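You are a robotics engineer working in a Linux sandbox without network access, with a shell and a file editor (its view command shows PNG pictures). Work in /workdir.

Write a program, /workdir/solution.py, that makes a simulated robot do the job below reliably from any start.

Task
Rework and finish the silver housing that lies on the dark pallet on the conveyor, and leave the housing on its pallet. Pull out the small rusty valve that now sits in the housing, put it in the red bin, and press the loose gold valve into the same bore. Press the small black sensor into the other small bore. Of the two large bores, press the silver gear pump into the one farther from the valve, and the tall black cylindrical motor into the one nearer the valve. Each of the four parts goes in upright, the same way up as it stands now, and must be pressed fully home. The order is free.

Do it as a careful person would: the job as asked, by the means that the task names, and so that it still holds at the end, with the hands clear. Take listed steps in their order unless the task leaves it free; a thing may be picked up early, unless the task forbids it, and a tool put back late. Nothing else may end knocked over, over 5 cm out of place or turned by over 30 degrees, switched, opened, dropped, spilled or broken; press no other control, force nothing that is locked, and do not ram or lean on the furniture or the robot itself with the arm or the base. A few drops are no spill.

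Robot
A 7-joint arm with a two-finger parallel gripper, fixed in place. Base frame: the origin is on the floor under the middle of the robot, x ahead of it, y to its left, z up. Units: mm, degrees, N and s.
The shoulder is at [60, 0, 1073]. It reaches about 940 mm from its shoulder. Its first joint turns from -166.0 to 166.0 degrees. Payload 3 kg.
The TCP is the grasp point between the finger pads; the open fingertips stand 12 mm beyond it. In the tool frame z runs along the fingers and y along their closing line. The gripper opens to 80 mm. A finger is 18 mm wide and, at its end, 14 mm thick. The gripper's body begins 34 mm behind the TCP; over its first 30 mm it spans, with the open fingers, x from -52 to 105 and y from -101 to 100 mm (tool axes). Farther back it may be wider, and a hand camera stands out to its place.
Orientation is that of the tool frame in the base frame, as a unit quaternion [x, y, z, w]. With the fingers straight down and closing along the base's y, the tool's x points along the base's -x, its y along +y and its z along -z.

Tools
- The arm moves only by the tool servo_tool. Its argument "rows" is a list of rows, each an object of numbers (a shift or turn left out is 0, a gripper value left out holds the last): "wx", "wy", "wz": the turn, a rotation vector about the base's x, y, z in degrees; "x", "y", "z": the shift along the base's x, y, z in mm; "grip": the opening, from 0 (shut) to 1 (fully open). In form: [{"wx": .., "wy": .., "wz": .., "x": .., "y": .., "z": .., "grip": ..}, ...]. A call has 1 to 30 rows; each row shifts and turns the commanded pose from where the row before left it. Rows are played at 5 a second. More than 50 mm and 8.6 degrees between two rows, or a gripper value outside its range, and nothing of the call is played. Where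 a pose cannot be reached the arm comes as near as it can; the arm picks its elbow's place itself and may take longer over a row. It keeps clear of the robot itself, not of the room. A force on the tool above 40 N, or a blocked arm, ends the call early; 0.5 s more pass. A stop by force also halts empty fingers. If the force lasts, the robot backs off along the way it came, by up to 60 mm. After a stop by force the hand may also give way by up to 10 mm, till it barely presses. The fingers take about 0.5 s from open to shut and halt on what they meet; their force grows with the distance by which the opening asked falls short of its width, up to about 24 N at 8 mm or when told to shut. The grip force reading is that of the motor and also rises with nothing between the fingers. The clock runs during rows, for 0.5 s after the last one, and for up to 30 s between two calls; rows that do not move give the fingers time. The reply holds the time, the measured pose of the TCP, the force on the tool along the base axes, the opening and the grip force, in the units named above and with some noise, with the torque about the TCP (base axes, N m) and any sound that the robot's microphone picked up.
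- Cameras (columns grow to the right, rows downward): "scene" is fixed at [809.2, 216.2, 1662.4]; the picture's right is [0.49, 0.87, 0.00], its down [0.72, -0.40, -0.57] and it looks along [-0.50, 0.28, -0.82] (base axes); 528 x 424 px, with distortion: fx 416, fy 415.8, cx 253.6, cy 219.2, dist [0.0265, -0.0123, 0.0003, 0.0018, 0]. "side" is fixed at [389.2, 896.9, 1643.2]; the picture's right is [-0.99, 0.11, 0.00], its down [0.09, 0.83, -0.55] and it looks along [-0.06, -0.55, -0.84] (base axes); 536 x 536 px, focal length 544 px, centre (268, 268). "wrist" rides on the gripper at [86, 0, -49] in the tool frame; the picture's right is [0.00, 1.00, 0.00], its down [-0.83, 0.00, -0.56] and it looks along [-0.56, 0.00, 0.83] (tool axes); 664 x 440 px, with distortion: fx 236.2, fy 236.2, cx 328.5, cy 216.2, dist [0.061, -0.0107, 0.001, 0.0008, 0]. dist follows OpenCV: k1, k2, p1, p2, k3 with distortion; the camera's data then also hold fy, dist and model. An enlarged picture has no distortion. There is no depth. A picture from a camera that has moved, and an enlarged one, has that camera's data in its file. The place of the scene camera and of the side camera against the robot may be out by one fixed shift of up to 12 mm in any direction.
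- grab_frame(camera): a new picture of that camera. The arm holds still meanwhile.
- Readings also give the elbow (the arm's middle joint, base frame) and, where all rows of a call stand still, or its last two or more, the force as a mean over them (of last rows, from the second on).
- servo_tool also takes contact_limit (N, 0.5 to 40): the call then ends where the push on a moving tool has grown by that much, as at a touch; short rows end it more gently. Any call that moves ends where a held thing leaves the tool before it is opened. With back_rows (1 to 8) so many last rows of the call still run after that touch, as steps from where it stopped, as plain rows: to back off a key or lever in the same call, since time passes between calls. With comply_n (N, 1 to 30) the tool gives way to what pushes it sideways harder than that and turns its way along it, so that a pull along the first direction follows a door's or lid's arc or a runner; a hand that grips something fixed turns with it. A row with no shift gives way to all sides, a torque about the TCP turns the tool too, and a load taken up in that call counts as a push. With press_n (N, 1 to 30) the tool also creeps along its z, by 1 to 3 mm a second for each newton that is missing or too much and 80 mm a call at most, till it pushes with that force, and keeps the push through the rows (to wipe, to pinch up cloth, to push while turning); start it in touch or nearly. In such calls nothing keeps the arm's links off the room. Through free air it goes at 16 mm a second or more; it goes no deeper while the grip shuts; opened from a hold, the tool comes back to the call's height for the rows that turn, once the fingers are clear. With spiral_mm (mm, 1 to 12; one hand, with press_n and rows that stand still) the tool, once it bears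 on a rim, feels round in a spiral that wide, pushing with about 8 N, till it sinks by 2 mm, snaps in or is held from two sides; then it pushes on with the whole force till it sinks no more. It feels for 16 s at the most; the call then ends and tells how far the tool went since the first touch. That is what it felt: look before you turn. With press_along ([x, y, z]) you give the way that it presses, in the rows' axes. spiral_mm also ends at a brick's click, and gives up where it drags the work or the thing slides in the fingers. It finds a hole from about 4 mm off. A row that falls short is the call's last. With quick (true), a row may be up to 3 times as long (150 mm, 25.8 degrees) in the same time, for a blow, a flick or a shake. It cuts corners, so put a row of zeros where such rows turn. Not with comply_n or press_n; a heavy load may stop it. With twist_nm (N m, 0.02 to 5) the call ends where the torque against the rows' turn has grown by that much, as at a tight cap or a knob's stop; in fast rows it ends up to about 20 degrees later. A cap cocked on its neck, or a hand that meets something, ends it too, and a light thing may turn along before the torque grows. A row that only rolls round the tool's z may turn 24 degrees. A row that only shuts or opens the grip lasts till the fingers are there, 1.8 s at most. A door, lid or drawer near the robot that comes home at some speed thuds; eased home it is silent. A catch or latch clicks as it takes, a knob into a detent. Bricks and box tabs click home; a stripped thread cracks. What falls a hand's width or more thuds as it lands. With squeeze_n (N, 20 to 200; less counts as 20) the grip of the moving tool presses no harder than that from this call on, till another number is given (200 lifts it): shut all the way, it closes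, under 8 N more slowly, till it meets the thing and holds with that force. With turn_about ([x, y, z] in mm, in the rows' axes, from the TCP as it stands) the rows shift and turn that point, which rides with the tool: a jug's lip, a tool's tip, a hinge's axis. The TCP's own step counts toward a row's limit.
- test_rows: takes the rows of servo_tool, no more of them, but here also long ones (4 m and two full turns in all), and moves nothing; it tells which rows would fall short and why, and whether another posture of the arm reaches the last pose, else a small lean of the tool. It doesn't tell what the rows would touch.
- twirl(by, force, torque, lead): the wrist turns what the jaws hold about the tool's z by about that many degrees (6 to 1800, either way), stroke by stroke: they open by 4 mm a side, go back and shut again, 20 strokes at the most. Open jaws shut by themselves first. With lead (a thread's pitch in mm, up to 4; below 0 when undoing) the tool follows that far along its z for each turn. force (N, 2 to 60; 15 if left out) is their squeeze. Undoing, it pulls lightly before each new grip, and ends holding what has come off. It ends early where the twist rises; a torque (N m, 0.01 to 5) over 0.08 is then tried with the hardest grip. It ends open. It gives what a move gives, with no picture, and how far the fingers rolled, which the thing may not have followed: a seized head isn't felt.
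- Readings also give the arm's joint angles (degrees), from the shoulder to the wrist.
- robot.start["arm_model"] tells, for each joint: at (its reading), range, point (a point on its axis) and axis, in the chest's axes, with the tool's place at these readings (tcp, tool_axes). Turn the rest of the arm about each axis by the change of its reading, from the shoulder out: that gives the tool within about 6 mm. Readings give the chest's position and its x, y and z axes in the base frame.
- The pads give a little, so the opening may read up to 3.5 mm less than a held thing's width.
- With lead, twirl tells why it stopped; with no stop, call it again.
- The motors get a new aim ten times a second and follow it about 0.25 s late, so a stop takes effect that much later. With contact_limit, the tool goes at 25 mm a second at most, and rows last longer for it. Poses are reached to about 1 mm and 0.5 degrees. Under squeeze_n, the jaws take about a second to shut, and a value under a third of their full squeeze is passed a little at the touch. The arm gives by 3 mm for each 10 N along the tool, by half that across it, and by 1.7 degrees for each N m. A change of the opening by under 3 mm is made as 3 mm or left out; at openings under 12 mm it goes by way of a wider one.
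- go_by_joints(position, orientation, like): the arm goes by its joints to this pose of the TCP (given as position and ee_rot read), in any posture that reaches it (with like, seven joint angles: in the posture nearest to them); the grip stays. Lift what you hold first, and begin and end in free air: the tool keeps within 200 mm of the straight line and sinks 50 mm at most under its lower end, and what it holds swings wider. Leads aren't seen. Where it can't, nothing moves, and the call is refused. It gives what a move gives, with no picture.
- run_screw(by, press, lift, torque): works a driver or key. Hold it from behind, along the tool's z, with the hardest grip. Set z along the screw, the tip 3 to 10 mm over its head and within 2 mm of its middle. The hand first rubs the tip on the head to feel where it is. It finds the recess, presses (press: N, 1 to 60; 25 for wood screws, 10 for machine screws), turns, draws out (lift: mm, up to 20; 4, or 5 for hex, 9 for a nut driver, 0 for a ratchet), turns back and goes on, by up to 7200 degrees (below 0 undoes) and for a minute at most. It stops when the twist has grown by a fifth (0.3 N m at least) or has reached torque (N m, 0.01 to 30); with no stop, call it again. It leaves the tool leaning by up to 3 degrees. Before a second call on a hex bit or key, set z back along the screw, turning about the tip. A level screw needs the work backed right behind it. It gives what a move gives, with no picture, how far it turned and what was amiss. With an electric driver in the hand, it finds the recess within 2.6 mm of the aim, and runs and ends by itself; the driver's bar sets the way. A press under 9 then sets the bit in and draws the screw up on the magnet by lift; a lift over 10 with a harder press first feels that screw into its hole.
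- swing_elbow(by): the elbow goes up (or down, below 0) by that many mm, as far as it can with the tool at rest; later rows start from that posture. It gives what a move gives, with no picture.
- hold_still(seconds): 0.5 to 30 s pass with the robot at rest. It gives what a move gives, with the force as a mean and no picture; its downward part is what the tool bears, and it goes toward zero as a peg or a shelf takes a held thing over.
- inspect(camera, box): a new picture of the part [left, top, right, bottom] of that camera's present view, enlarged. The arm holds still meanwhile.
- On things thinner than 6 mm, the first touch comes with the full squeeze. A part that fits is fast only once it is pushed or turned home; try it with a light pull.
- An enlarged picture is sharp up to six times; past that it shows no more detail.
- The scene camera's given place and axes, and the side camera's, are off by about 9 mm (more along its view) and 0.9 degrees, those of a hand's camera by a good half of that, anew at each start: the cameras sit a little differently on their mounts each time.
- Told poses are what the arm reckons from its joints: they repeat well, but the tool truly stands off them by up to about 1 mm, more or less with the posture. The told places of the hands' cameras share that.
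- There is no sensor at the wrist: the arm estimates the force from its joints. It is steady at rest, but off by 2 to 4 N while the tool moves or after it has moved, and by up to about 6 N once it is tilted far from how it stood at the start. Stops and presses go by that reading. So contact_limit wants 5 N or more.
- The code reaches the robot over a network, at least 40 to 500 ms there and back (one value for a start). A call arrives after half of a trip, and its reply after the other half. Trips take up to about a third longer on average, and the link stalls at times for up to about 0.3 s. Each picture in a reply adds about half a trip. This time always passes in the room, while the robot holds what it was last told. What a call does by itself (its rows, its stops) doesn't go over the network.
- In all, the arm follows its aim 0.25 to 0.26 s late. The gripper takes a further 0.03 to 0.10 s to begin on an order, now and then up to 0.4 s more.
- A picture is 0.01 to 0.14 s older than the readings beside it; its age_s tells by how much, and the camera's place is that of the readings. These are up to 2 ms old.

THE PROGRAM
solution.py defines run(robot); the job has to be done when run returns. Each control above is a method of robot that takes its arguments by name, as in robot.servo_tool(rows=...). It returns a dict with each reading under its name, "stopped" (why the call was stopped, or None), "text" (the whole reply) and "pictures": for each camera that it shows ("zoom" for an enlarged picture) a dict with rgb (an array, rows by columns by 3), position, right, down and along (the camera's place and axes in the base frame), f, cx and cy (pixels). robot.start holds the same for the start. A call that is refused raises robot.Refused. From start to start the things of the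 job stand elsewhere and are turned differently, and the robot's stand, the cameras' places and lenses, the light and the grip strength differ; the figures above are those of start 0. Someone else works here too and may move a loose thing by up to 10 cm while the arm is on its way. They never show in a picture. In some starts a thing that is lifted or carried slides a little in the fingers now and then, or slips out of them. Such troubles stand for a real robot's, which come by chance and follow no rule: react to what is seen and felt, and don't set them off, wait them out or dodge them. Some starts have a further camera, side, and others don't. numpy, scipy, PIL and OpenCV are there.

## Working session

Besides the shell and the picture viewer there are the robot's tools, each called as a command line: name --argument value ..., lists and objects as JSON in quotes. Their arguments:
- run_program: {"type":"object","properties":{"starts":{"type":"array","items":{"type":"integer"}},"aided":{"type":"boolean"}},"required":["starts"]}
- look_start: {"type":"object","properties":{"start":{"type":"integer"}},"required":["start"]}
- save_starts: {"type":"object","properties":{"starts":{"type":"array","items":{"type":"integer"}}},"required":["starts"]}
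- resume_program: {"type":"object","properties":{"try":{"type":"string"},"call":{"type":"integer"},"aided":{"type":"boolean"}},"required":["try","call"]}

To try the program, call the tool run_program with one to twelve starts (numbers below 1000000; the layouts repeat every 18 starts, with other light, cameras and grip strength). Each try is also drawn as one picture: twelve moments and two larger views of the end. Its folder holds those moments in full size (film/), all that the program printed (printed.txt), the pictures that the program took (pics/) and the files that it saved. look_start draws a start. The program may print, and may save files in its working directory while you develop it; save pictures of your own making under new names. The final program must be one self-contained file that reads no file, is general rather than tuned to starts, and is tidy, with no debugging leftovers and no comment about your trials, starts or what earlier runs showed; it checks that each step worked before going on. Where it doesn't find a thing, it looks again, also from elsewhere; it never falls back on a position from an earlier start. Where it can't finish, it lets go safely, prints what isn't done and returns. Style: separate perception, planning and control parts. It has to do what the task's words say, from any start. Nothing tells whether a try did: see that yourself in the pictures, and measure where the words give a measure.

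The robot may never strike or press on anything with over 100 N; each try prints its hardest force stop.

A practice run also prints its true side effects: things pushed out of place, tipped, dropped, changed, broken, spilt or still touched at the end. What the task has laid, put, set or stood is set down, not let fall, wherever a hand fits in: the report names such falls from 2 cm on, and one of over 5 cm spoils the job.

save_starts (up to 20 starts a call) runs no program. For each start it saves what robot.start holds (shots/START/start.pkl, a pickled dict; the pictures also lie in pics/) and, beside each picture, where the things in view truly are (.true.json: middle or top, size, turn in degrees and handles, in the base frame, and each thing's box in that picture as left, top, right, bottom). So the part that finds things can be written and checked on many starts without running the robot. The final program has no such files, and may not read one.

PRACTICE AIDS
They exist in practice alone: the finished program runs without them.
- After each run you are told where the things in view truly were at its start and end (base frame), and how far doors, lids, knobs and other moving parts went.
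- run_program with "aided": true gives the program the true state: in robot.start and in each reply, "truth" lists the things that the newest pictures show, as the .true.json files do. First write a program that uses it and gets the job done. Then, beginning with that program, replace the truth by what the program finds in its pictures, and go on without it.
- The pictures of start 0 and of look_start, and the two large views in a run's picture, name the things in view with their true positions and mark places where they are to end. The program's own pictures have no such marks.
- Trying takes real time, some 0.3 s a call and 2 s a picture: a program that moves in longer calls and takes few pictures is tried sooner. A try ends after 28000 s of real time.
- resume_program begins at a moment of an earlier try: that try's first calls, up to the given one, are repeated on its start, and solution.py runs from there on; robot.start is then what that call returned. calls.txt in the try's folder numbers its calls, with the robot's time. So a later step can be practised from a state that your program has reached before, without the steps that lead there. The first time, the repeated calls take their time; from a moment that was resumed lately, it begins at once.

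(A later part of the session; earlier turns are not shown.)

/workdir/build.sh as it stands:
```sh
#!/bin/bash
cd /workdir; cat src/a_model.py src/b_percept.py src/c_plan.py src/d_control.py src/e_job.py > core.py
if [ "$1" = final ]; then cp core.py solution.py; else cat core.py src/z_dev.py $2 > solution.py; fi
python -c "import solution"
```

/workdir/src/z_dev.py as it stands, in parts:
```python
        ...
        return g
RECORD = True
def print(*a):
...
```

```bash
cd /workdir && grep -v "sight_housing\|  housing\|sight_part\|  grip\|feel False\|cannot follow\|NEXT" runs/019_start35/log.txt | cut -c1-190
```

```text
  31.8 calibrate 0.75 [431.4 571.8 875. ] -45.52 [ 0.1 -2.7 -9.9] [ 0.52 -0.56 -0.32]
  41.0   bin 0.80 (258.8 12.1 -66.0|y16 l0.0) #1
  79.7   feel True [-0.2 -35.5 63.2 az314.2 t-0.1 r-0.0] goal [-0.0 -36.0 52.0 az314.2 t-0.0 r0.0] [0.5, 0.9, 0.4] 0.0
  80.7 touch None rise 1.2
  80.7 calibrate 0.74 [431.3 571.7 876.2] -45.32 [  0.1  -1.9 -10.7] [ 0.56 -0.52 -0.51]
  80.7 move cost 0.7 True 20 35 [58.3 -33.9 64.0 az254.5 t-0.0 r0.0] [225.2 1.7 -21.7 az239.5 t-0.0 r0.0] cpu0.1
  97.8   held 12 rusty valve 0.43 (56.8 -33.9 56.6|y-0 l0.1) foot change [0. 0. 0.] err [-0.9 -0.5  0.3] tilt 1 #9 cpu0.2
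  97.8 move cost 0.6 True 20 35 [57.0 -33.7 99.0 az254.6 t0.1 r0.1] [225.5 1.9 -21.3 az239.6 t0.1 r0.1] cpu0.1
 102.0 INJECTED rusty valve [215.4 -0.1 112.1 az240.5 t-0.0 r0.0]
 103.0 PRINT Setback: injected drop of the rusty valve
 140.5   sight_fallen rusty valve 0.57 (212.5 -20.4 -57.3|y106 l82.0) moved -1.0 err [-0.6 -1.4 -1.1] tilt 84 #14 cpu8.7
 163.0   sight_fallen rusty valve 0.59 (212.5 -20.5 -57.7|y109 l83.5) moved -1.0 err [-0.6 -1.4 -2. ] tilt 84 #16 cpu8.7
 189.0   sight_fallen rusty valve 0.41 (58.0 -22.8 7.4|y-81 l15.9) moved -1.0 err [-136.4  108.4   81.3] tilt 84 #18 cpu7.2
 216.3   sight_fallen rusty valve 0.58 (212.5 -20.3 -58.7|y106 l81.6) moved -1.0 err [-0.4 -1.2 -2.4] tilt 84 #20 cpu7.9
 242.3   sight_fallen rusty valve 0.42 (56.4 -21.4 6.5|y-108 l17.3) moved -1.0 err [-136.   109.2   80.2] tilt 84 #22 cpu7.4
 263.5   sight_fallen rusty valve 0.35 (54.9 -21.6 5.8|y-61 l16.0) moved -1.0 err [-136.   109.9   79.7] tilt 84 #24 cpu7.5
 263.5 move cost 0.2 True 20 35 [80.2 94.0 42.0 az254.8 t-0.0 r0.0] [58.0 -34.0 64.0 az254.8 t-0.0 r-0.0] cpu0.0
 288.9   held 12 gold valve 0.44 (77.2 94.7 34.2|y120 l0.1) foot change [0. 0. 0.] err [-0.9 -0.7 -0.1] tilt 1 #28 cpu0.2
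 288.9 move cost 0.1 True 20 35 [77.7 94.8 76.6 az254.8 t0.1 r-0.1] [58.5 -34.0 64.4 az254.8 t-0.0 r-0.0] cpu0.0
 292.6 INJECTED gold valve [62.8 -7.1 111.5 az254.7 t-0.1 r0.1]
 293.6 PRINT Setback: injected drop of the gold valve
 331.8   sight_fallen gold valve 0.62 (84.3 63.5 5.3|y111 l82.7) moved -1.0 err [ 0.3 -0.7 -0.8] tilt 84 #32 cpu8.0
 331.8 move cost 11.1 True 20 36 [116.9 83.3 19.2 az363.5 t-20.0 r10.0] [58.6 -43.2 61.6 az408.4 t60.0 r0.0] cpu2.3
 369.1   held 12 gold valve 0.15 (89.9 55.7 37.4|y119 l79.9) foot change [0. 0. 0.] err [-0.  -0.1 -3.7] tilt 90 #36 cpu0.1
 369.1   held 60 gold valve 0.25 (89.9 55.7 37.4|y119 l79.9) foot change [0. 0. 0.] err [-0.  -0.1 -3.7] tilt 90 #37 cpu0.8
 369.1 move cost 4.9 True 20 36 [116.2 82.1 53.8 az363.9 t-19.9 r9.9] [59.7 -43.7 61.6 az416.3 t59.9 r0.3] cpu0.0
 379.9   held 12 gold valve 0.25 (58.4 -34.6 73.2|y119 l0.3) foot change [0. 0. 0.] err [ 1.8  2.7 -1.1] tilt 10 #38 cpu0.2
 379.9   held 60 gold valve 0.35 (58.4 -34.6 73.2|y119 l0.3) foot change [0. 0. 0.] err [ 1.8  2.7 -1.1] tilt 10 #39 cpu0.8
 382.0   held 12 gold valve 0.18 (57.4 -33.4 64.6|y119 l0.4) foot change [0. 0. 0.] err [ 1.8  3.  -1.7] tilt 10 #40 cpu0.2
 382.0   held 60 gold valve 0.24 (57.4 -33.4 64.6|y119 l0.4) foot change [0. 0. 0.] err [ 1.8  3.  -1.7] tilt 10 #41 cpu0.8
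 386.9   feel True [59.5 -44.0 88.1 az416.4 t60.2 r-0.0] goal [59.7 -43.7 55.6 az416.3 t59.9 r0.3] [4.0, -0.1, 1.5] 19.4
 386.9   held 12 gold valve 0.19 (57.9 -34.1 48.6|y119 l0.4) foot change [0. 0. 0.] err [ 1.4  2.7 -1.7] tilt 10 #42 cpu0.2
 386.9   held 60 gold valve 0.28 (57.9 -34.1 48.6|y119 l0.4) foot change [0. 0. 0.] err [ 1.4  2.7 -1.7] tilt 10 #43 cpu0.8
 393.6   feel True [60.7 -42.2 88.4 az416.4 t60.0 r0.2] goal [60.9 -42.4 55.6 az416.3 t59.9 r0.3] [5.0, 0.4, -0.4] 19.4
 393.6   held 12 gold valve 0.20 (59.1 -32.5 48.9|y119 l0.1) foot change [0. 0. 0.] err [ 1.5  3.1 -1.4] tilt 10 #44 cpu0.2
 393.6   held 60 gold valve 0.28 (59.1 -32.5 48.9|y119 l0.1) foot change [0. 0. 0.] err [ 1.5  3.1 -1.4] tilt 10 #45 cpu0.8
 400.4   feel True [58.7 -44.4 88.2 az416.5 t59.9 r0.7] goal [58.4 -44.9 55.6 az416.3 t59.9 r0.3] [3.8, 0.3, 0.6] 19.4
 400.4   held 12 gold valve 0.19 (56.7 -34.8 48.7|y119 l0.5) foot change [0. 0. 0.] err [ 1.4  3.  -0.7] tilt 10 #46 cpu0.2
 400.4   held 60 gold valve 0.24 (56.7 -34.8 48.7|y119 l0.5) foot change [0. 0. 0.] err [ 1.4  3.  -0.7] tilt 10 #47 cpu0.7
 407.2   feel True [58.8 -41.9 87.8 az416.2 t60.0 r0.2] goal [59.2 -41.9 55.6 az416.3 t59.9 r0.3] [4.2, 0.6, 0.7] 19.4
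 407.2   held 12 gold valve 0.17 (57.1 -32.2 48.3|y118 l0.1) foot change [0. 0. 0.] err [ 1.3  2.7 -1. ] tilt 10 #48 cpu0.2
 407.2   held 60 gold valve 0.25 (57.1 -32.2 48.3|y118 l0.1) foot change [0. 0. 0.] err [ 1.3  2.7 -1. ] tilt 10 #49 cpu0.9
 411.6   feel True [60.0 -45.2 88.3 az416.2 t60.0 r0.2] goal [60.1 -45.4 55.6 az416.3 t59.9 r0.3] [4.8, 0.8, 0.7] 19.4
 411.6   held 12 gold valve 0.16 (58.4 -35.5 48.8|y118 l0.1) foot change [0. 0. 0.] err [ 1.9  2.5 -1.5] tilt 10 #50 cpu0.2
 411.6   held 60 gold valve 0.23 (58.4 -35.5 48.8|y118 l0.1) foot change [0. 0. 0.] err [ 1.9  2.5 -1.5] tilt 10 #51 cpu0.8
 418.3   feel True [58.5 -43.1 87.8 az416.6 t59.6 r0.6] goal [57.9 -43.2 55.6 az416.3 t59.9 r0.3] [4.1, 0.1, 0.6] 19.4
 418.3   held 12 gold valve 0.22 (56.6 -33.7 48.2|y119 l0.5) foot change [0. 0. 0.] err [ 2.1  3.  -1.1] tilt 10 #52 cpu0.2
 418.3   held 60 gold valve 0.30 (56.6 -33.7 48.2|y119 l0.5) foot change [0. 0. 0.] err [ 2.1  3.  -1.1] tilt 10 #53 cpu0.8
 424.1   feel True [60.9 -44.0 88.4 az416.3 t60.0 r0.2] goal [61.4 -44.1 55.6 az416.3 t59.9 r0.3] [3.8, 0.7, 0.6] 19.4
 424.1   held 12 gold valve 0.18 (59.3 -34.3 48.9|y119 l0.1) foot change [0. 0. 0.] err [ 1.4  2.7 -1.4] tilt 10 #54 cpu0.2
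 424.1   held 60 gold valve 0.25 (59.3 -34.3 48.9|y119 l0.1) foot change [0. 0. 0.] err [ 1.4  2.7 -1.4] tilt 10 #55 cpu0.8
 430.8   feel True [63.0 -42.1 88.5 az416.3 t60.0 r0.2] goal [62.2 -41.2 55.6 az416.3 t59.9 r0.3] [4.6, -0.2, 0.8] 19.4
 430.8   held 12 gold valve 0.22 (61.4 -32.4 49.0|y119 l0.1) foot change [0. 0. 0.] err [ 2.2  2.6 -1.3] tilt 10 #56 cpu0.2
 430.8   held 60 gold valve 0.29 (61.4 -32.4 49.0|y119 l0.1) foot change [0. 0. 0.] err [ 2.2  2.6 -1.3] tilt 10 #57 cpu0.8
 437.6   feel True [58.3 -40.2 87.2 az416.2 t60.2 r0.0] goal [59.7 -40.2 55.6 az416.3 t59.9 r0.3] [3.9, 0.8, 0.8] 19.4
 437.6   held 12 gold valve 0.19 (56.8 -30.3 47.7|y118 l0.4) foot change [0. 0. 0.] err [ 2.3  3.3 -1.6] tilt 10 #58 cpu0.2
 437.6   held 60 gold valve 0.25 (56.8 -30.3 47.7|y118 l0.4) foot change [0. 0. 0.] err [ 1.3  3.3 -1.6] tilt 10 #59 cpu0.8
 444.4   feel True [57.4 -40.9 87.3 az416.2 t59.9 r0.4] goal [57.2 -41.2 55.6 az416.3 t59.9 r0.3] [3.7, 0.4, 0.8] 19.4
 444.4   held 12 gold valve 0.21 (55.7 -31.2 47.8|y118 l0.2) foot change [0. 0. 0.] err [ 2.1  2.4 -1.6] tilt 10 #60 cpu0.2
 444.4   held 60 gold valve 0.29 (55.7 -31.2 47.8|y118 l0.2) foot change [0. 0. 0.] err [ 2.1  2.4 -1.6] tilt 10 #61 cpu0.8
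 451.1   feel True [56.6 -43.0 88.1 az416.6 t60.0 r0.4] goal [56.2 -43.6 55.6 az416.3 t59.9 r0.3] [4.6, 1.6, -0.5] 19.4
 451.1   held 12 gold valve 0.21 (54.8 -33.3 48.6|y119 l0.2) foot change [0. 0. 0.] err [ 1.9  2.4 -1.7] tilt 10 #62 cpu0.2
 451.1   held 60 gold valve 0.28 (54.8 -33.3 48.6|y119 l0.2) foot change [0. 0. 0.] err [ 1.9  2.4 -1.7] tilt 10 #63 cpu0.7
 457.7   feel True [56.7 -46.6 88.5 az416.2 t59.8 r0.3] goal [57.2 -46.1 55.6 az416.3 t59.9 r0.3] [4.4, 0.4, 0.4] 19.4
 457.7   held 12 gold valve 0.21 (55.1 -37.0 48.9|y118 l0.1) foot change [0. 0. 0.] err [ 1.6  2.7 -1.4] tilt 10 #64 cpu0.2
 457.7   held 60 gold valve 0.24 (55.1 -37.0 48.9|y118 l0.1) foot change [0. 0. 0.] err [ 1.6  2.7 -1.4] tilt 10 #65 cpu0.8
 463.6   feel True [59.9 -46.9 88.4 az416.2 t59.8 r0.3] goal [59.6 -47.2 55.6 az416.3 t59.9 r0.3] [3.5, 0.1, 1.3] 19.4
 463.6   held 12 gold valve 0.24 (58.2 -37.3 48.8|y118 l0.1) foot change [0. 0. 0.] err [ 1.6  2.3 -1.5] tilt 10 #66 cpu0.1
 463.6   held 60 gold valve 0.35 (58.2 -37.3 48.8|y118 l0.1) foot change [0. 0. 0.] err [ 1.6  2.3 -1.5] tilt 10 #67 cpu0.7
 470.2   feel True [62.6 -46.7 88.5 az416.2 t59.9 r0.3] goal [62.1 -46.2 55.6 az416.3 t59.9 r0.3] [4.2, 0.8, 0.7] 19.4
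 470.2   held 12 gold valve 0.25 (61.0 -37.1 49.0|y118 l0.1) foot change [0. 0. 0.] err [ 1.7  2.5 -1.4] tilt 10 #68 cpu0.1
 470.2   held 60 gold valve 0.32 (61.0 -37.1 49.0|y118 l0.1) foot change [0. 0. 0.] err [ 1.7  2.5 -1.4] tilt 10 #69 cpu0.8
 477.0   feel True [62.5 -43.7 88.3 az416.6 t59.8 r0.3] goal [63.2 -43.7 55.6 az416.3 t59.9 r0.3] [3.0, 0.4, -0.9] 19.4
 477.0   held 12 gold valve 0.24 (60.7 -34.1 48.7|y119 l0.1) foot change [0. 0. 0.] err [ 1.6  2.8 -1.6] tilt 10 #70 cpu0.2
 477.0   held 60 gold valve 0.29 (60.7 -34.1 48.7|y119 l0.1) foot change [0. 0. 0.] err [ 1.6  2.8 -1.6] tilt 10 #71 cpu0.7
 477.0 PRINT Setback: the gold valve does not enter its bore
 480.7 move cost 52.7 False 20 36 [63.3 -43.4 117.9 az416.6 t59.7 r0.3] [51.7 -114.7 39.6 az416.6 t59.9 r0.3] cpu0.0
 482.6   held 12 gold valve 0.20 (49.7 -105.8 70.2|y119 l0.1) foot change [0. 0. 0.] err [ 1.4  2.5 -1.1] tilt 10 #72 cpu0.2
 482.6   held 60 gold valve 0.28 (49.7 -105.8 70.2|y119 l0.1) foot change [0. 0. 0.] err [ 1.4  2.5 -1.1] tilt 10 #73 cpu0.8
 488.6   feel True [52.4 -114.1 38.7 az416.6 t60.1 r0.4] goal [51.7 -114.7 35.6 az416.6 t59.9 r0.3] [3.8, 0.1, 1.0] 19.4
 495.0 untwist from [-72.3, 35.9, 131.2, 143.2, -99.5, 19.6, -99.7] [-0.5 -170.7 300.0 az416.6 t60.2 r0.0]
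 500.7 UNTWISTED [49.6, -8.5, 10.6, 112.5, 1.4, 75.8, 14.4]
 524.1 move cost 0.3 True 20 35 [53.6 -112.5 41.2 az174.2 t-0.0 r0.0] [58.2 -34.0 64.0 az174.2 t0.1 r-0.2] cpu0.0
 540.5   held 12 gold valve 0.68 (53.5 -110.6 33.1|y-21 l0.9) foot change [0. 0. 0.] err [ 0.8 -0.4 -1.2] tilt 1 #80 cpu0.2
 540.5 move cost 0.2 True 20 35 [53.8 -110.3 75.4 az173.9 t0.3 r0.0] [58.2 -34.4 64.3 az173.9 t-0.3 r-0.6] cpu0.0
 544.0   held 12 gold valve 0.66 (58.1 -33.7 70.1|y-21 l0.2) foot change [0. 0. 0.] err [ 0.4 -0.7 -1.2] tilt 0 #81 cpu0.2
 545.2   held 12 gold valve 0.70 (57.6 -33.5 64.8|y-21 l0.2) foot change [0. 0. 0.] err [ 1.1 -0.2 -0.5] tilt 0 #82 cpu0.2
 554.5   feel True [57.7 -35.1 63.1 az174.0 t-0.3 r-0.4] goal [58.2 -34.4 58.3 az173.9 t-0.3 r-0.6] [2.1, -0.5, 1.3] 19.4
 554.5   held 12 gold valve 0.78 (57.7 -34.8 20.8|y-21 l0.2) foot change [0. 0. 0.] err [ 1.5 -0.6 -1.5] tilt 0 #83 cpu0.2
 566.9   feel True [57.8 -33.5 76.8 az174.0 t0.1 r-0.3] goal [58.0 -34.0 49.0 az174.0 t-0.0 r0.0] [0.8, -0.3, 3.8] 0.0
 568.1 touch gold valve rise -0.2
 592.9 move cost 2.4 True 21 40 [-13.6 93.2 44.9 az301.1 t-30.0 r0.0] [-0.0 -36.0 66.9 az301.1 t-30.0 r-0.0] cpu0.0
 612.1   held 12 sensor 0.41 (-17.1 92.6 35.7|y-14 l0.6) foot change [0. 0. 0.] err [-1.1  0.9  0.4] tilt 1 #90 cpu0.2
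 612.1 move cost 0.2 True 21 40 [-17.2 93.0 80.3 az300.8 t-29.9 r-0.0] [0.1 -36.1 66.6 az300.8 t-30.2 r0.4] cpu0.0
 616.6 INJECTED sensor [-1.7 -23.3 157.8 az301.0 t-30.1 r0.4]
 617.6 PRINT Setback: injected drop of the sensor
 654.6   sight_fallen sensor 0.18 (-73.9 89.5 -13.7|y-162 l108.0) moved -1.0 err [-38.8 -44.4 -14.7] tilt 88 #94 cpu13.0
 681.2   sight_fallen sensor 0.21 (40.6 68.5 106.2|y92 l133.0) moved -1.0 err [  24.3 -157.3   95.3] tilt 88 #96 cpu13.3
 706.4   sight_fallen sensor 0.51 (-44.6 167.4 -8.0|y-99 l88.4) moved -1.0 err [-0.2 -1.5 -0.1] tilt 88 #98 cpu11.8
 706.4 PRINT Setback: no grasp has room and is within reach
 750.3 move cost 0.2 True 60 74 [-80.4 -94.5 56.0 az224.6 t-0.0 r0.0] [-45.0 5.0 78.0 az239.6 t-0.0 r-0.0] cpu0.0
 768.0   held 12 gear pump 0.64 (-81.8 -95.2 34.2|y-1 l0.1) foot change [0. 0. 0.] err [ 0.1 -0.3  0.4] tilt 0 #106 cpu0.3
 768.0 move cost 0.2 True 60 74 [-81.7 -94.6 90.8 az224.4 t-0.0 r0.0] [-45.0 5.5 78.6 az239.4 t-0.1 r0.0] cpu0.0
 771.4 INJECTED gear pump [-56.5 -25.4 127.1 az234.7 t0.1 r-0.1]
 772.4   !! [-56.5 -25.7 166.6 az234.6 t-0.0 r0.0] ['heard: thud, thud']
 772.4 PRINT Setback: injected drop of the gear pump
 818.9   sight_fallen gear pump 0.33 (-119.4 -166.5 -42.1|y-177 l96.2) moved -1.0 err [-23.4 -39.9 800.7] tilt 90 #110 cpu22.0
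 852.2   sight_fallen gear pump 0.18 (2.1 -55.8 57.3|y91 l109.9) moved -1.0 err [  83.7 -103.4  890.5] tilt 90 #112 cpu24.5
 888.1   sight_fallen gear pump 0.15 (-153.6 -59.6 -21.7|y7 l96.6) moved -1.0 err [-31.2   4.1 820.8] tilt 90 #114 cpu25.3
 930.4   sight_fallen gear pump 0.17 (-19.5 -29.2 27.6|y-23 l105.7) moved -1.0 err [ 86.9 -70.2 863.7] tilt 90 #116 cpu25.2
 967.0   sight_fallen gear pump 0.17 (-36.1 -73.6 100.3|y-16 l115.0) moved -1.0 err [ 44.3 -87.  930.2] tilt 90 #118 cpu25.3
1004.7   sight_fallen gear pump 0.16 (-68.5 -166.9 -8.2|y179 l81.4) moved -1.0 err [ 11.2 -75.6 845.1] tilt 90 #120 cpu25.4
1098.1 move cost 0.6 True 60 76 [-80.2 92.7 100.4 az224.2 t-10.0 r0.0] [35.0 18.0 122.4 az224.2 t-10.0 r0.0] cpu0.0
1112.3   held 12 motor 0.65 (-82.3 93.9 35.3|y59 l0.3) foot change [0. 0. 0.] err [-2.2 -1.7 -0. ] tilt 0 #140 cpu0.2
1112.3 move cost 0.0 True 60 76 [-82.4 94.0 135.6 az224.0 t-10.1 r0.1] [35.5 18.0 122.3 az224.0 t-10.1 r-0.2] cpu0.0
1115.9 INJECTED motor [-15.2 50.1 170.6 az224.0 t-10.1 r-0.1]
1116.9 PRINT Setback: injected drop of the motor
1158.8   sight_fallen motor 0.73 (-109.0 140.0 45.8|y-100 l107.5) moved -1.0 err [ 0.8 -0.3  0.9] tilt 107 #144 cpu8.2
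1176.3   sight_fallen gear pump 0.20 (-29.9 151.7 33.1|y18 l105.9) moved -1.0 err [203.7  64.2 869.1] tilt 90 #146 cpu20.9
1204.6   sight_fallen gear pump 0.75 (-66.7 206.9 26.9|y-152 l130.5) moved -1.0 err [249.8 187.9 847.5] tilt 90 #148 cpu13.6
1227.1   sight_fallen sensor 0.19 (-34.8 126.3 50.0|y14 l125.4) moved -1.0 err [ -4.8 -67.6  40.8] tilt 84 #150 cpu13.5
1243.3   sight_fallen sensor 0.59 (-125.7 190.3 32.9|y125 l120.5) moved -1.0 err [ 9.8 31.4 25.6] tilt 84 #152 cpu3.4
1243.3 PRINT Setback: no grasp has room and is within reach
1282.4   sight_fallen gear pump 0.22 (474.6 71.3 -51.6|y-177 l48.9) moved -1.0 err [ 557.7 -295.8  822.5] tilt 90 #156 cpu24.3
1319.5   sight_fallen gear pump 0.22 (401.1 69.4 -49.1|y161 l50.4) moved -1.0 err [ 504.1 -245.1  824.2] tilt 90 #158 cpu25.2
1354.1   sight_fallen sensor 0.25 (455.9 86.6 1.0|y-131 l112.1) moved -1.0 err [ 323.7 -432.6   -2.8] tilt 84 #160 cpu11.9
1376.2   sight_fallen sensor 0.26 (490.4 91.1 -4.4|y117 l104.2) moved -1.0 err [ 382.4 -488.1   -4.7] tilt 84 #162 cpu12.3
1397.0   sight_fallen sensor 0.59 (-84.5 180.2 59.0|y-46 l137.1) moved -1.0 err [13.2  6.7 45.7] tilt 84 #164 cpu3.8
1496.1 move cost 22.8 False 32 72 [-102.4 152.8 41.8 az199.7 t-35.0 r0.0] [48.6 -143.0 33.5 az169.7 t-52.5 r0.0] cpu0.7
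1502.0 PRINT Setback: the motor is no longer where it was
1535.3   sight_fallen gear pump 0.23 (503.5 74.3 -56.3|y81 l51.5) moved -1.0 err [ 581.8 -313.2  816.4] tilt 90 #201 cpu26.8
1578.3   sight_fallen gear pump 0.20 (-312.8 -132.2 21.3|y5 l111.3) moved -1.0 err [-196.8   61.3  853.6] tilt 90 #203 cpu24.7
1616.2   sight_fallen gear pump 0.24 (262.2 -92.1 -11.6|y16 l102.8) moved -1.0 err [ 241.9 -314.3  826.5] tilt 90 #205 cpu26.7
1652.7   sight_fallen gear pump 0.23 (165.1 -209.7 11.8|y167 l72.0) moved -1.0 err [ 146.4 -275.   871.6] tilt 90 #207 cpu26.6
1690.3   sight_fallen gear pump 0.15 (-284.5 -101.7 48.5|y5 l101.0) moved -1.0 err [-154.4   59.7  887.9] tilt 90 #209 cpu27.2
1734.1   sight_fallen sensor 0.18 (257.2 -131.8 31.2|y172 l141.1) moved -1.0 err [  53.3 -476.7   16.8] tilt 84 #211 cpu12.3
1756.2   sight_fallen sensor 0.26 (511.0 77.8 8.8|y-91 l118.0) moved -1.0 err [ 361.2 -477.8    2.6] tilt 84 #213 cpu11.6
1787.9   sight_fallen sensor 0.20 (-272.3 -171.7 29.2|y174 l123.4) moved -1.0 err [-351.9 -145.1   20.8] tilt 84 #215 cpu12.7
1814.3   sight_fallen sensor 0.17 (-288.4 -169.4 98.6|y171 l146.4) moved -1.0 err [-364.5 -118.4   82.7] tilt 84 #217 cpu12.7
1843.4   sight_fallen sensor 0.20 (253.1 -155.9 82.5|y-91 l111.1) moved -1.0 err [   2.8 -467.5   79.1] tilt 84 #219 cpu12.0
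1861.4   sight_fallen sensor 0.64 (-82.2 185.2 55.3|y-95 l131.2) moved -1.0 err [ 6.   7.9 44. ] tilt 84 #221 cpu3.4
1961.9 move cost 22.8 False 32 72 [-102.5 152.9 41.8 az199.6 t-35.0 r0.0] [48.6 -143.0 33.5 az169.6 t-52.5 r0.0] cpu0.7
1969.9 PRINT Setback: the motor is no longer where it was
2006.8   sight_fallen gear pump 0.24 (-297.8 -206.9 12.3|y-161 l74.3) moved -1.0 err [-182.5   51.1  870.6] tilt 90 #258 cpu24.4
2040.1   sight_fallen gear pump 0.26 (-180.7 -209.1 23.3|y-176 l70.9) moved -1.0 err [-100.8  -32.9  883.9] tilt 90 #260 cpu25.2
2074.3   sight_fallen gear pump 0.20 (-136.3 -208.9 22.8|y167 l71.3) moved -1.0 err [-68.  -64.7 883.2] tilt 90 #262 cpu24.6
2113.7   sight_fallen sensor 0.19 (-261.4 -171.8 27.5|y-160 l129.6) moved -1.0 err [-373.2 -122.1   16.8] tilt 84 #264 cpu12.0
2139.5   sight_fallen sensor 0.18 (-264.0 -182.7 8.9|y-49 l80.1) moved -1.0 err [-391.1 -127.9   19.7] tilt 84 #266 cpu11.9
2165.2   sight_fallen sensor 0.16 (-232.1 -161.6 79.3|y-139 l112.1) moved -1.0 err [-347.2 -131.6   75.5] tilt 84 #268 cpu12.1
2192.1   sight_fallen sensor 0.20 (-13.5 -137.6 13.9|y-90 l125.9) moved -1.0 err [-174.8 -271.7    4.5] tilt 84 #270 cpu13.6
2215.3   sight_fallen sensor 0.21 (-21.6 -162.1 -28.9|y-14 l48.2) moved -1.0 err [-199.9 -288.6   -5. ] tilt 84 #272 cpu13.1
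2232.1   sight_fallen sensor 0.60 (-84.7 181.7 57.9|y-97 l134.7) moved -1.0 err [ 4.2  7.3 45.4] tilt 84 #274 cpu4.2
2341.4 move cost 22.8 False 32 72 [-102.5 152.8 41.8 az199.7 t-35.0 r0.0] [48.6 -143.0 33.5 az169.7 t-52.5 r0.0] cpu0.8
2347.5 PRINT Setback: the motor is no longer where it was
2406.6   !! [-447.0 -93.4 182.4 az342.0 t5.7 r11.4] ['out of reach, approached as far as the arm can: row 6 (row 6: the arm is stretched; short by 3.0 mm and 3.0 degrees)']
2411.6 untwist from [85.6, -17.1, -21.4, 123.6, -11.7, 60.8, -92.4] [0.4 -170.7 299.5 az342.0 t5.7 r11.4]
2414.9 UNTWISTED [55.4, -8.7, 4.9, 113.0, 0.7, 75.6, 14.6]
2419.9   sight_fallen gear pump 0.12 (-428.0 -162.1 94.8|y-131 l152.5) moved -1.0 err [-269.7  165.2  905.6] tilt 90 #311 cpu28.5
2462.2   sight_fallen gear pump 0.14 (3.5 -68.9 66.7|y-1 l118.4) moved -1.0 err [  77.8 -115.7  894.4] tilt 90 #313 cpu29.6
2500.1   !! [-398.2 -98.8 185.3 az183.7 t8.3 r-0.1] ['out of reach, approached as far as the arm can: row 9 (row 9: the arm is stretched; short by 3.0 mm and 5.0 degrees)']
2504.5 untwist from [55.6, -5.8, 2.3, 108.9, 7.2, 81.7, 53.0] [0.7 -170.1 301.0 az183.4 t8.4 r-0.1]
2506.2 UNTWISTED [57.3, -8.7, 3.2, 113.1, 0.6, 75.7, 14.4]
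2513.1   sight_fallen gear pump 0.23 (-388.7 -86.6 -7.0|y-122 l101.2) moved -1.0 err [-219.8  144.7  832.3] tilt 90 #315 cpu27.5
2572.8   sight_fallen gear pump 0.17 (-439.5 -164.1 -5.9|y179 l112.2) moved -1.0 err [-254.8  179.8  825.8] tilt 90 #317 cpu26.7
2609.6   sight_fallen gear pump 0.15 (-407.9 -123.0 66.9|y-1 l114.9) moved -1.0 err [-256.6  134.1  896.8] tilt 90 #319 cpu28.1
2649.1   sight_fallen sensor 0.20 (-14.2 -170.2 16.6|y-170 l141.2) moved -1.0 err [-193.  -296.9    2.1] tilt 84 #321 cpu12.5
2674.2   sight_fallen sensor 0.14 (-7.5 -151.0 43.5|y-90 l128.3) moved -1.0 err [-180.2 -286.8   33.3] tilt 84 #323 cpu12.0
2693.0   sight_fallen sensor 0.19 (-164.8 180.7 -11.1|y93 l66.0) moved -1.0 err [-34.4  24.3   5.9] tilt 84 #325 cpu8.2
2733.6   !! [-451.2 -101.3 166.1 az372.0 t2.8 r6.7] ['out of reach, approached as far as the arm can: row 13 (row 13: the arm is stretched; short by 3.0 mm and 6.0 degrees)']
2738.7 untwist from [75.4, -13.3, -14.0, 119.2, -1.0, 66.8, -130.0] [-0.3 -170.3 299.8 az372.0 t2.7 r6.8]
2742.9 UNTWISTED [60.0, -8.8, 0.5, 113.1, 0.4, 75.5, 14.8]
2747.9   sight_fallen sensor 0.12 (-450.4 -111.8 85.9|y179 l163.8) moved -1.0 err [-449.3   31.1   66.6] tilt 84 #327 cpu12.2
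2765.1   sight_fallen sensor 0.70 (-84.3 181.2 58.3|y-44 l135.3) moved -1.0 err [10.8  8.2 45.7] tilt 84 #329 cpu3.8
2864.0 move cost 22.8 False 32 72 [-102.6 153.0 41.8 az199.7 t-35.0 r0.0] [48.6 -143.0 33.5 az169.7 t-52.5 r0.0] cpu0.7
2870.0 PRINT Setback: the motor is no longer where it was
2897.7   sight_fallen sensor 0.50 (-99.8 198.9 11.9|y31 l27.5) moved -1.0 err [13.   0.1 41.6] tilt 84 #366 cpu3.8
3002.0 move cost 22.8 False 32 72 [-102.8 154.0 41.8 az199.6 t-35.0 r0.0] [48.6 -143.0 33.5 az169.6 t-52.5 r0.0] cpu0.7
3010.1 PRINT Setback: the motor is no longer where it was
3042.1   sight_fallen sensor 0.05 (-128.4 -38.2 -4.4|y-104 l134.0) moved -1.0 err [-157.3 -126.6  -16.6] tilt 84 #403 cpu12.5
3064.1   sight_fallen sensor 0.41 (-97.4 -30.5 11.2|y77 l167.3) moved -1.0 err [-140.1 -151.8   -8.4] tilt 84 #405 cpu11.9
3088.8   sight_fallen sensor 0.27 (-97.8 -27.7 10.1|y180 l108.4) moved -1.0 err [-125.5 -133.8    7.9] tilt 84 #407 cpu12.5
3105.9   sight_fallen sensor 0.50 (-122.7 169.4 54.2|y160 l114.3) moved -1.0 err [-0.1 10.5 49.5] tilt 84 #409 cpu3.9
3182.9 move cost 30.4 False 32 80.0 [-107.9 145.8 51.3 az214.7 t-35.0 r10.0] [37.7 -147.6 39.8 az169.7 t-55.2 r14.3] cpu0.3
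3189.8 PRINT Setback: the motor is no longer where it was
3234.0   sight_fallen gear pump 0.17 (-399.7 -81.0 -7.6|y-21 l113.3) moved -1.0 err [-221.9  157.7  823.4] tilt 90 #432 cpu26.6
3281.2   sight_fallen gear pump 0.17 (328.9 -0.4 -1.5|y105 l177.0) moved -1.0 err [ 380.  -267.7  804.8] tilt 90 #434 cpu23.3
3315.9   sight_fallen gear pump 0.23 (253.5 -91.6 -11.4|y3 l103.1) moved -1.0 err [ 236.1 -308.2  826.5] tilt 90 #436 cpu25.9
3411.3 move cost 26.8 False 32 72 [-102.6 153.2 41.8 az199.7 t-35.0 r0.0] [48.6 -143.0 33.5 az169.7 t-52.5 r0.0] cpu0.6
3418.7 PRINT Setback: the motor is no longer where it was
3461.2   sight_fallen sensor 0.28 (485.0 81.2 6.0|y89 l114.4) moved -1.0 err [ 372.  -485.4    1.2] tilt 84 #459 cpu12.5
3482.3   sight_fallen sensor 0.25 (465.3 80.9 6.4|y-92 l115.8) moved -1.0 err [ 329.4 -443.4    1.1] tilt 84 #461 cpu11.9
3506.8   sight_fallen sensor 0.24 (340.3 -8.9 -19.3|y-75 l148.4) moved -1.0 err [ 171.3 -434.8  -35.7] tilt 84 #463 cpu11.6
3527.9   sight_fallen sensor 0.41 (-121.2 181.1 42.3|y-64 l136.8) moved -1.0 err [-2.  27.7 29.2] tilt 84 #465 cpu8.2
3631.5 PRINT Not done: motor, gear pump, sensor
```

```bash
cd /workdir && for d in runs/019*; do echo $d; ls -l --time-style=full-iso $d/log.txt $d/film.png $d/ov_001.jpg | awk '{print $7, $9}'; done; ls -l --time-style=full-iso solution.py; du -sh runs; df -h /workdir | tail -1
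```

```text
runs/019_start20
00:00:00.000000000 runs/019_start20/film.png
06:45:25.700253155 runs/019_start20/log.txt
05:50:47.630666199 runs/019_start20/ov_001.jpg
runs/019_start23
00:00:00.000000000 runs/019_start23/film.png
06:54:28.280276040 runs/019_start23/log.txt
05:50:43.285133551 runs/019_start23/ov_001.jpg
runs/019_start29
00:00:00.000000000 runs/019_start29/film.png
06:34:25.620225314 runs/019_start29/log.txt
05:50:28.513245616 runs/019_start29/ov_001.jpg
runs/019_start35
00:00:00.000000000 runs/019_start35/film.png
08:33:39.986523388 runs/019_start35/log.txt
05:50:28.277699137 runs/019_start35/ov_001.jpg
-rw-r--r-- 1 agent agent 97438 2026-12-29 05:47:55.600264184 +0000 solution.py
3.0G	runs
/dev/vda        252G  4.5G   77G   6% /
```

```bash
cd /workdir && grep -v "sight_housing\|  housing\|sight_part\|  grip\|feel False\|cannot follow\|NEXT" runs/019_start23/log.txt | cut -c1-170 | head -90
```

```text
  37.7 calibrate 0.74 [326.  537.1 876.8] -45.26 [ 0.1  2.  -4.7] [ 0.18  0.21 -0.32]
  48.1   bin 0.87 (492.0 5.9 -66.0|y-179 l0.0) #1
  95.7   feel True [0.1 -36.2 61.5 az314.5 t-0.0 r-0.3] goal [-0.0 -36.0 52.0 az314.5 t-0.0 r0.0] [0.5, -0.7, 2.1] 0.0
  97.0 touch None rise -0.5
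  97.0 calibrate 0.75 [326.  537.2 876.3] -45.19 [-0.1  2.1 -4.2] [ 0.27  0.28 -0.38]
  97.0 move cost 0.8 True 20 35 [58.0 -34.2 64.0 az194.8 t-0.0 r0.0] [527.0 5.7 -20.0 az224.8 t-0.0 r0.0] cpu0.2
 118.1   held 12 rusty valve 0.62 (59.4 -33.5 57.0|y-180 l0.1) foot change [0. 0. 0.] err [ 1.1  0.4 -0.2] tilt 0 #9 cpu0.2
 118.1 move cost 0.7 True 20 35 [59.1 -33.4 98.7 az194.7 t-0.1 r0.0] [526.8 5.7 -20.3 az224.7 t-0.1 r0.0] cpu0.1
 125.4   !! [433.5 -2.0 111.3 az218.9 t0.3 r-0.2] ['heard: thud']
 125.4 INJECTED rusty valve [433.5 -2.0 111.3 az218.9 t0.3 r-0.2]
 126.5 PRINT Setback: injected drop of the rusty valve
 167.3   sight_fallen rusty valve 0.58 (377.7 2.4 -59.4|y35 l83.7) moved -1.0 err [ 0.6 -0.2  0.2] tilt 84 #14 cpu9.0
 167.3 move cost 32.8 True 20 48 [359.6 40.9 -46.0 az293.7 t-0.0 r10.0] [528.2 11.7 -26.9 az217.8 t-7.5 r7.9] cpu1.9
 201.8 PRINT Setback: the fingers have not closed on the rusty valve as planned
 253.9   sight_fallen rusty valve 0.63 (368.7 2.6 -59.7|y147 l83.3) moved -1.0 err [ 1.1 -0.7  0.1] tilt 84 #23 cpu8.5
 253.9 PRINT Setback: no grasp has room and is within reach
 296.2 move cost 0.2 True 20 35 [79.7 94.1 42.0 az195.0 t-0.0 r0.0] [58.0 -34.0 64.0 az195.0 t-0.0 r-0.0] cpu0.0
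 313.1   held 12 gold valve 0.65 (80.4 95.2 35.0|y121 l0.1) foot change [0. 0. 0.] err [0.9 0.3 0.8] tilt 0 #32 cpu0.2
 313.1 move cost 0.1 True 20 35 [80.3 95.6 77.1 az195.3 t0.1 r-0.2] [57.9 -33.6 64.1 az195.3 t0.1 r-0.1] cpu0.0
 316.9 INJECTED gold valve [69.2 30.5 111.5 az195.3 t-0.0 r-0.2]
 318.0 PRINT Setback: injected drop of the gold valve
 363.4   sight_fallen gold valve 0.86 (77.5 78.6 0.2|y-119 l0.2) moved -1.0 err [ 0.2 -0.5  1. ] tilt 0 #37 cpu7.8
 363.4 move cost 0.2 True 20 35 [77.5 78.7 42.0 az255.4 t-0.0 r0.0] [58.0 -34.0 64.0 az255.4 t-0.0 r-0.0] cpu0.0
 388.2   held 12 gold valve 0.43 (76.6 79.0 35.3|y61 l0.4) foot change [0. 0. 0.] err [-0.4  0.3  0.1] tilt 0 #41 cpu0.2
 388.2 move cost 0.1 True 20 35 [77.0 78.7 77.2 az255.6 t-0.1 r0.2] [58.6 -34.0 63.9 az255.6 t0.0 r-0.2] cpu0.0
 392.8   held 12 gold valve 0.42 (57.8 -34.5 70.2|y61 l0.1) foot change [0. 0. 0.] err [-0.9  0.7 -0. ] tilt 1 #42 cpu0.2
 394.2   held 12 gold valve 0.52 (58.0 -33.8 64.8|y61 l0.2) foot change [0. 0. 0.] err [-0.2 -0.1 -0.4] tilt 1 #43 cpu0.2
 404.1   feel True [59.0 -33.9 63.8 az255.6 t0.2 r-0.3] goal [58.6 -34.0 57.9 az255.6 t0.0 r-0.2] [0.0, -0.1, 1.9] 19.4
 404.1   held 12 gold valve 0.57 (58.3 -34.1 21.9|y61 l0.2) foot change [0. 0. 0.] err [-0.4 -0.1 -0.3] tilt 1 #44 cpu0.2
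 419.5   feel True [57.8 -33.9 76.9 az255.7 t0.3 r-0.1] goal [58.0 -34.0 49.0 az255.6 t-0.0 r0.0] [0.4, 0.0, 2.8] 0.0
 420.8 touch gold valve rise -0.1
 447.9 PRINT Setback: no grasp has room and is within reach
 480.0 move cost 3.3 True 21 40 [10.0 94.2 50.9 az314.7 t-30.0 r0.0] [-0.0 -36.0 72.9 az314.7 t-30.0 r-0.0] cpu0.0
 498.5   held 12 sensor 0.71 (6.9 95.0 34.6|y-1 l0.5) foot change [0. 0. 0.] err [-1.3  1.1  0.4] tilt 0 #57 cpu0.2
 498.5 move cost 0.3 True 21 40 [6.9 95.2 86.0 az314.4 t-30.1 r0.1] [-0.2 -35.5 73.4 az314.4 t-29.9 r-0.3] cpu0.0
 502.4 INJECTED sensor [3.1 9.4 120.8 az314.2 t-30.2 r0.2]
 503.6 PRINT Setback: injected drop of the sensor
 550.6   sight_fallen sensor 0.23 (26.6 59.8 17.1|y-12 l21.7) moved -1.0 err [ 5.9 -7.8  4.1] tilt 0 #62 cpu12.0
 583.2   sight_fallen sensor 0.20 (3.4 135.7 6.6|y-91 l120.1) moved -1.0 err [ 34.1  71.7 -44.3] tilt 0 #64 cpu12.3
 610.5   sight_fallen sensor 0.45 (8.6 100.7 50.3|y-1 l89.2) moved -1.0 err [ 9.3  7.8 13. ] tilt 0 #66 cpu11.7
 636.8   sight_fallen sensor 0.47 (43.3 66.3 10.5|y160 l177.1) moved -1.0 err [ 27.8 -23.8 -53.7] tilt 0 #68 cpu12.1
 663.5   sight_fallen sensor 0.65 (7.9 62.1 12.3|y-1 l0.1) moved -1.0 err [ 0.5 -0.5  1.1] tilt 0 #70 cpu12.1
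 663.5 move cost 8.8 True 21 40 [8.0 62.1 63.3 az314.0 t-40.0 r0.0] [-0.0 -36.0 73.0 az314.0 t-40.0 r0.0] cpu0.0
 699.5   held 12 sensor 0.63 (5.2 62.5 47.2|y-2 l0.4) foot change [0. 0. 0.] err [-2.   1.6 -0. ] tilt 0 #74 cpu0.2
 699.5 move cost 0.3 True 21 40 [5.3 62.2 98.2 az313.6 t-40.2 r-0.0] [-0.3 -36.3 73.0 az313.6 t-39.8 r0.1] cpu0.0
 703.7   held 12 sensor 0.67 (-0.0 -35.1 71.3|y-2 l0.1) foot change [ 0.  -0.2  0.9] err [-1.   1.5  1.1] tilt 0 #75 cpu0.2
 705.1   held 12 sensor 0.70 (0.2 -35.9 64.5|y-2 l0.2) foot change [0. 0. 0.] err [-1.5  1.8  1.3] tilt 0 #76 cpu0.2
 712.2   feel True [-0.0 -35.6 101.1 az314.4 t-39.8 r0.3] goal [-0.5 -36.2 66.1 az314.4 t-39.8 r0.1] [1.2, -1.5, -0.2] 19.4
 712.2   held 12 sensor 0.72 (0.4 -35.2 51.0|y-2 l0.2) foot change [0. 0. 0.] err [-1.2  1.5  0.8] tilt 0 #77 cpu0.2
 715.3   feel True [0.7 -35.3 101.1 az314.5 t-39.9 r0.3] goal [0.8 -34.9 66.1 az314.4 t-39.8 r0.1] [1.7, -0.7, -0.7] 19.4
 715.3   held 12 sensor 0.71 (1.0 -34.9 51.0|y-2 l0.2) foot change [0. 0. 0.] err [-1.5  2.2  0.8] tilt 0 #78 cpu0.2
 723.3   feel True [-2.0 -37.3 72.9 az314.4 t-39.7 r-0.1] goal [-1.8 -37.5 66.1 az314.4 t-39.8 r0.1] [3.2, -1.3, 0.2] 19.4
 723.3   held 12 sensor 0.13 (-1.4 -37.2 22.8|y-2 l0.2) foot change [0. 0. 0.] err [-1.8  1.5  0.6] tilt 0 #79 cpu0.2
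 723.3   held 60 sensor 0.41 (21.0 -37.5 30.2|y-3 l30.5) foot change [ 15.6 -16.    7.5] err [ 4.5 -4.9  4.4] tilt 0 #80 cpu0.6
 739.8   feel True [-0.2 -34.5 86.8 az314.4 t0.1 r-0.2] goal [-0.0 -36.0 59.0 az314.7 t-0.0 r0.0] [1.0, 0.0, 1.5] 0.0
 741.1 touch sensor rise -0.2
 771.0 PRINT Setback: no grasp has room and is within reach
 802.0 move cost 0.0 True 60 74 [-80.0 -95.2 56.0 az224.9 t-0.0 r0.0] [-45.0 5.0 78.0 az224.9 t-0.0 r-0.0] cpu0.0
 823.1   held 12 gear pump 0.64 (-78.8 -94.5 35.9|y0 l0.6) foot change [0. 0. 0.] err [0.3 0.1 0.2] tilt 1 #93 cpu0.3
 823.1 move cost 0.0 True 60 74 [-78.8 -94.7 91.3 az225.0 t-0.0 r-0.1] [-45.6 4.8 77.4 az225.0 t0.1 r0.5] cpu0.0
 827.3 INJECTED gear pump [-50.2 -9.0 124.7 az225.0 t-0.1 r0.4]
 828.4 PRINT Setback: injected drop of the gear pump
 869.9   sight_fallen gear pump 0.19 (-59.8 -157.1 58.3|y-115 l166.9) moved -1.0 err [ -3.   -6.5 -10.3] tilt 90 #98 cpu22.1
 905.6   sight_fallen gear pump 0.24 (-137.6 -163.9 -46.9|y-180 l91.6) moved -1.0 err [-40.7  67.2 -76.8] tilt 90 #100 cpu23.4
 943.7   sight_fallen gear pump 0.36 (-8.9 -20.8 0.1|y8 l105.6) moved -1.0 err [ 94.6  19.3 -39.6] tilt 90 #102 cpu22.5
 980.9   sight_fallen gear pump 0.68 (-62.8 -100.5 28.2|y2 l89.7) moved -1.0 err [-0.1 -0.4 -0.3] tilt 90 #104 cpu23.2
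 980.9 move cost 4.0 True 60 72 [-61.0 -152.7 32.3 az406.8 t55.0 r0.0] [-43.3 3.5 74.0 az271.9 t-34.7 r0.0] cpu0.3
1024.3 PRINT Setback: the gear pump is no longer where it was
1067.6 move cost 4.0 True 60 72 [-61.0 -153.2 32.3 az406.9 t55.0 r0.0] [-43.3 3.5 74.0 az271.9 t-34.7 r0.0] cpu0.3
1093.6   held 12 gear pump 0.72 (-63.3 -100.0 63.2|y2 l91.2) foot change [-0.1 -0.6 -1.7] err [ 0.  -0.  -1.3] tilt 90 #115 cpu0.3
1093.6 move cost 2.3 True 60 72 [-61.4 -152.0 67.2 az406.9 t55.1 r0.2] [-41.1 1.8 73.9 az272.8 t-36.0 r0.0] cpu0.0
1104.9   !! [-45.5 -27.5 144.2 az298.5 t-18.3 r-0.0] ['stopped in row 5: the held thing left the tool; the commanded pose is now the measured one']
1104.9 PRINT Setback: a move was stopped: stopped in row 5: the held thing left the tool; the commanded pose is now the measured one
1151.6   sight_fallen gear pump 0.18 (20.4 -166.9 13.8|y173 l70.2) moved -1.0 err [ 55.7 -35.   -1. ] tilt 90 #120 cpu24.4
1190.8   sight_fallen gear pump 0.67 (-47.3 -102.7 28.0|y6 l89.8) moved -1.0 err [ 0.3 -0.5 -0.5] tilt 90 #122 cpu22.4
1190.8 move cost 4.6 True 60 69 [-42.3 -154.8 36.8 az410.1 t55.0 r0.0] [-40.7 -0.2 74.0 az263.6 t-34.8 r0.0] cpu0.5
1243.7   held 12 gear pump 0.71 (-46.2 -101.6 63.4|y2 l91.0) foot change [ 0.3 -0.4 -1.7] err [-0.3 -0.3 -1. ] tilt 90 #126 cpu0.3
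1243.7 move cost 2.3 True 60 69 [-42.2 -153.7 71.8 az409.8 t54.9 r-0.0] [-37.5 -0.5 74.1 az274.6 t-36.1 r0.1] cpu0.0
1257.7   held 12 gear pump 0.55 (-44.7 5.3 97.3|y-58 l0.5) foot change [0. 0. 0.] err [-0.9  1.1  0.6] tilt 1 #127 cpu0.3
1260.7   held 12 gear pump 0.56 (-44.6 5.3 64.9|y-58 l0.1) foot change [0. 0. 0.] err [-0.6  0.9  0.2] tilt 1 #128 cpu0.3
1265.3   feel True [-37.4 -0.2 101.6 az274.8 t-36.4 r0.5] goal [-37.5 -0.5 68.1 az274.6 t-36.1 r0.1] [0.6, -0.5, -5.0] 59.8
1265.3   held 12 gear pump 0.55 (-44.9 5.9 49.6|y-58 l0.6) foot change [0. 0. 0.] err [-0.6  0.9 -0.1] tilt 1 #129 cpu0.3
1271.7   feel True [-36.6 0.4 101.8 az274.3 t-36.4 r0.1] goal [-36.2 0.7 68.1 az274.6 t-36.1 r0.1] [0.7, -0.6, -2.8] 59.8
1271.7   held 12 gear pump 0.47 (-44.3 6.2 49.8|y-59 l0.3) foot change [0. 0. 0.] err [-0.7  1.7  0.1] tilt 1 #130 cpu0.3
1281.2   feel True [-39.2 -1.7 74.1 az274.8 t-36.2 r0.3] goal [-38.8 -1.8 68.1 az274.6 t-36.1 r0.1] [0.9, -1.1, -5.1] 59.8
1281.2   held 12 gear pump 0.46 (-45.4 3.3 22.4|y-56 l1.4) foot change [ 0.3 -1.3  0.4] err [-0.8  0.6  0.7] tilt 0 #131 cpu0.3
1297.0   feel True [-45.6 6.1 115.8 az274.5 t-0.1 r0.3] goal [-45.0 5.0 88.0 az274.4 t-0.0 r0.0] [0.1, -1.2, 3.7] 0.0
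1298.3 touch gear pump rise -0.2
1327.9 PRINT Setback: no grasp has room and is within reach
1359.4 move cost 0.0 True 60 76 [-63.9 100.0 99.0 az230.5 t-0.0 r0.0] [35.0 18.0 121.0 az230.5 t-0.0 r0.0] cpu0.0
```

```bash
cd /workdir && for d in runs/0*; do if [ -f $d/log.txt ]; then a=$(stat -c %Y $d/ov_001.jpg 2>/dev/null); b=$(stat -c %Y $d/log.txt); n=$(wc -l < $d/calls.txt); echo "$d $(date -d @$a +%H:%M) $(( (b-a)/60 ))min $n calls $(ls $d/pics | grep -c png) pics"; fi; done | tail -42; nproc; uptime
```

```text
runs/007_start15  29975066min 142 calls 29 pics
runs/007_start16  29975068min 147 calls 29 pics
runs/007_start17  29975066min 145 calls 29 pics
runs/007_start6  29975068min 145 calls 29 pics
runs/007_start7  29975068min 142 calls 29 pics
runs/007_start8  29975066min 144 calls 29 pics
runs/007_start9  29975067min 145 calls 29 pics
runs/010_start0 01:01 12min 259 calls 94 pics
runs/010_start1 01:01 11min 267 calls 90 pics
runs/011_start10 01:37 10min 240 calls 86 pics
runs/011_start11 01:36 13min 244 calls 85 pics
runs/011_start12 01:37 12min 245 calls 85 pics
runs/011_start13 01:36 12min 238 calls 83 pics
runs/011_start2 01:36 11min 237 calls 84 pics
runs/011_start3 01:36 17min 289 calls 122 pics
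runs/011_start4 01:36 18min 331 calls 141 pics
runs/011_start5 01:36 12min 249 calls 88 pics
runs/011_start6 01:36 13min 231 calls 84 pics
runs/011_start7 01:37 13min 244 calls 87 pics
runs/011_start8 01:36 12min 247 calls 84 pics
runs/011_start9 01:39 13min 251 calls 98 pics
runs/012_start20 02:02 13min 298 calls 85 pics
runs/012_start23 02:03 13min 316 calls 89 pics
runs/012_start24 02:02 11min 328 calls 88 pics
runs/012_start27 02:03 11min 301 calls 88 pics
runs/012_start29 02:02 11min 290 calls 84 pics
runs/012_start30 02:02 10min 315 calls 86 pics
runs/012_start34 02:03 12min 312 calls 89 pics
runs/012_start35 02:03 11min 314 calls 89 pics
runs/013_start9  29975193min 18 calls 14 pics
runs/014_start9 02:36 3min 86 calls 26 pics
runs/015_start16 02:42 12min 210 calls 24 pics
runs/016_start20 03:22 30min 519 calls 194 pics
runs/016_start23 03:22 85min 1290 calls 483 pics
runs/016_start29 03:22 41min 680 calls 275 pics
runs/016_start35 03:22 39min 674 calls 260 pics
runs/017_start20  29975370min 479 calls 0 pics
runs/018_start5  29975381min 111 calls 14 pics
runs/019_start20 05:50 54min 740 calls 284 pics
runs/019_start23 05:50 63min 835 calls 341 pics
runs/019_start29 05:50 43min 658 calls 265 pics
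runs/019_start35 05:50 163min 1525 calls 714 pics
2
 08:40:10 up  8:53,  0 users,  load average: 0.02, 0.05, 0.07date: invalid date ‘@’
date: invalid date ‘@’
date: invalid date ‘@’
date: invalid date ‘@’
date: invalid date ‘@’
date: invalid date ‘@’
date: invalid date ‘@’
date: invalid date ‘@’
date: invalid date ‘@’
date: invalid date ‘@’
date: invalid date ‘@’
date: invalid date ‘@’
date: invalid date ‘@’
date: invalid date ‘@’
ls: cannot access 'runs/017_start20/pics': No such file or directory
date: invalid date ‘@’
```

```bash
cd /workdir && sed -i 's/^RECORD = True/RECORD = False/' src/z_dev.py && ./build.sh dev && rm -rf runs/00[1-7]*
```

```text
(no output)
```

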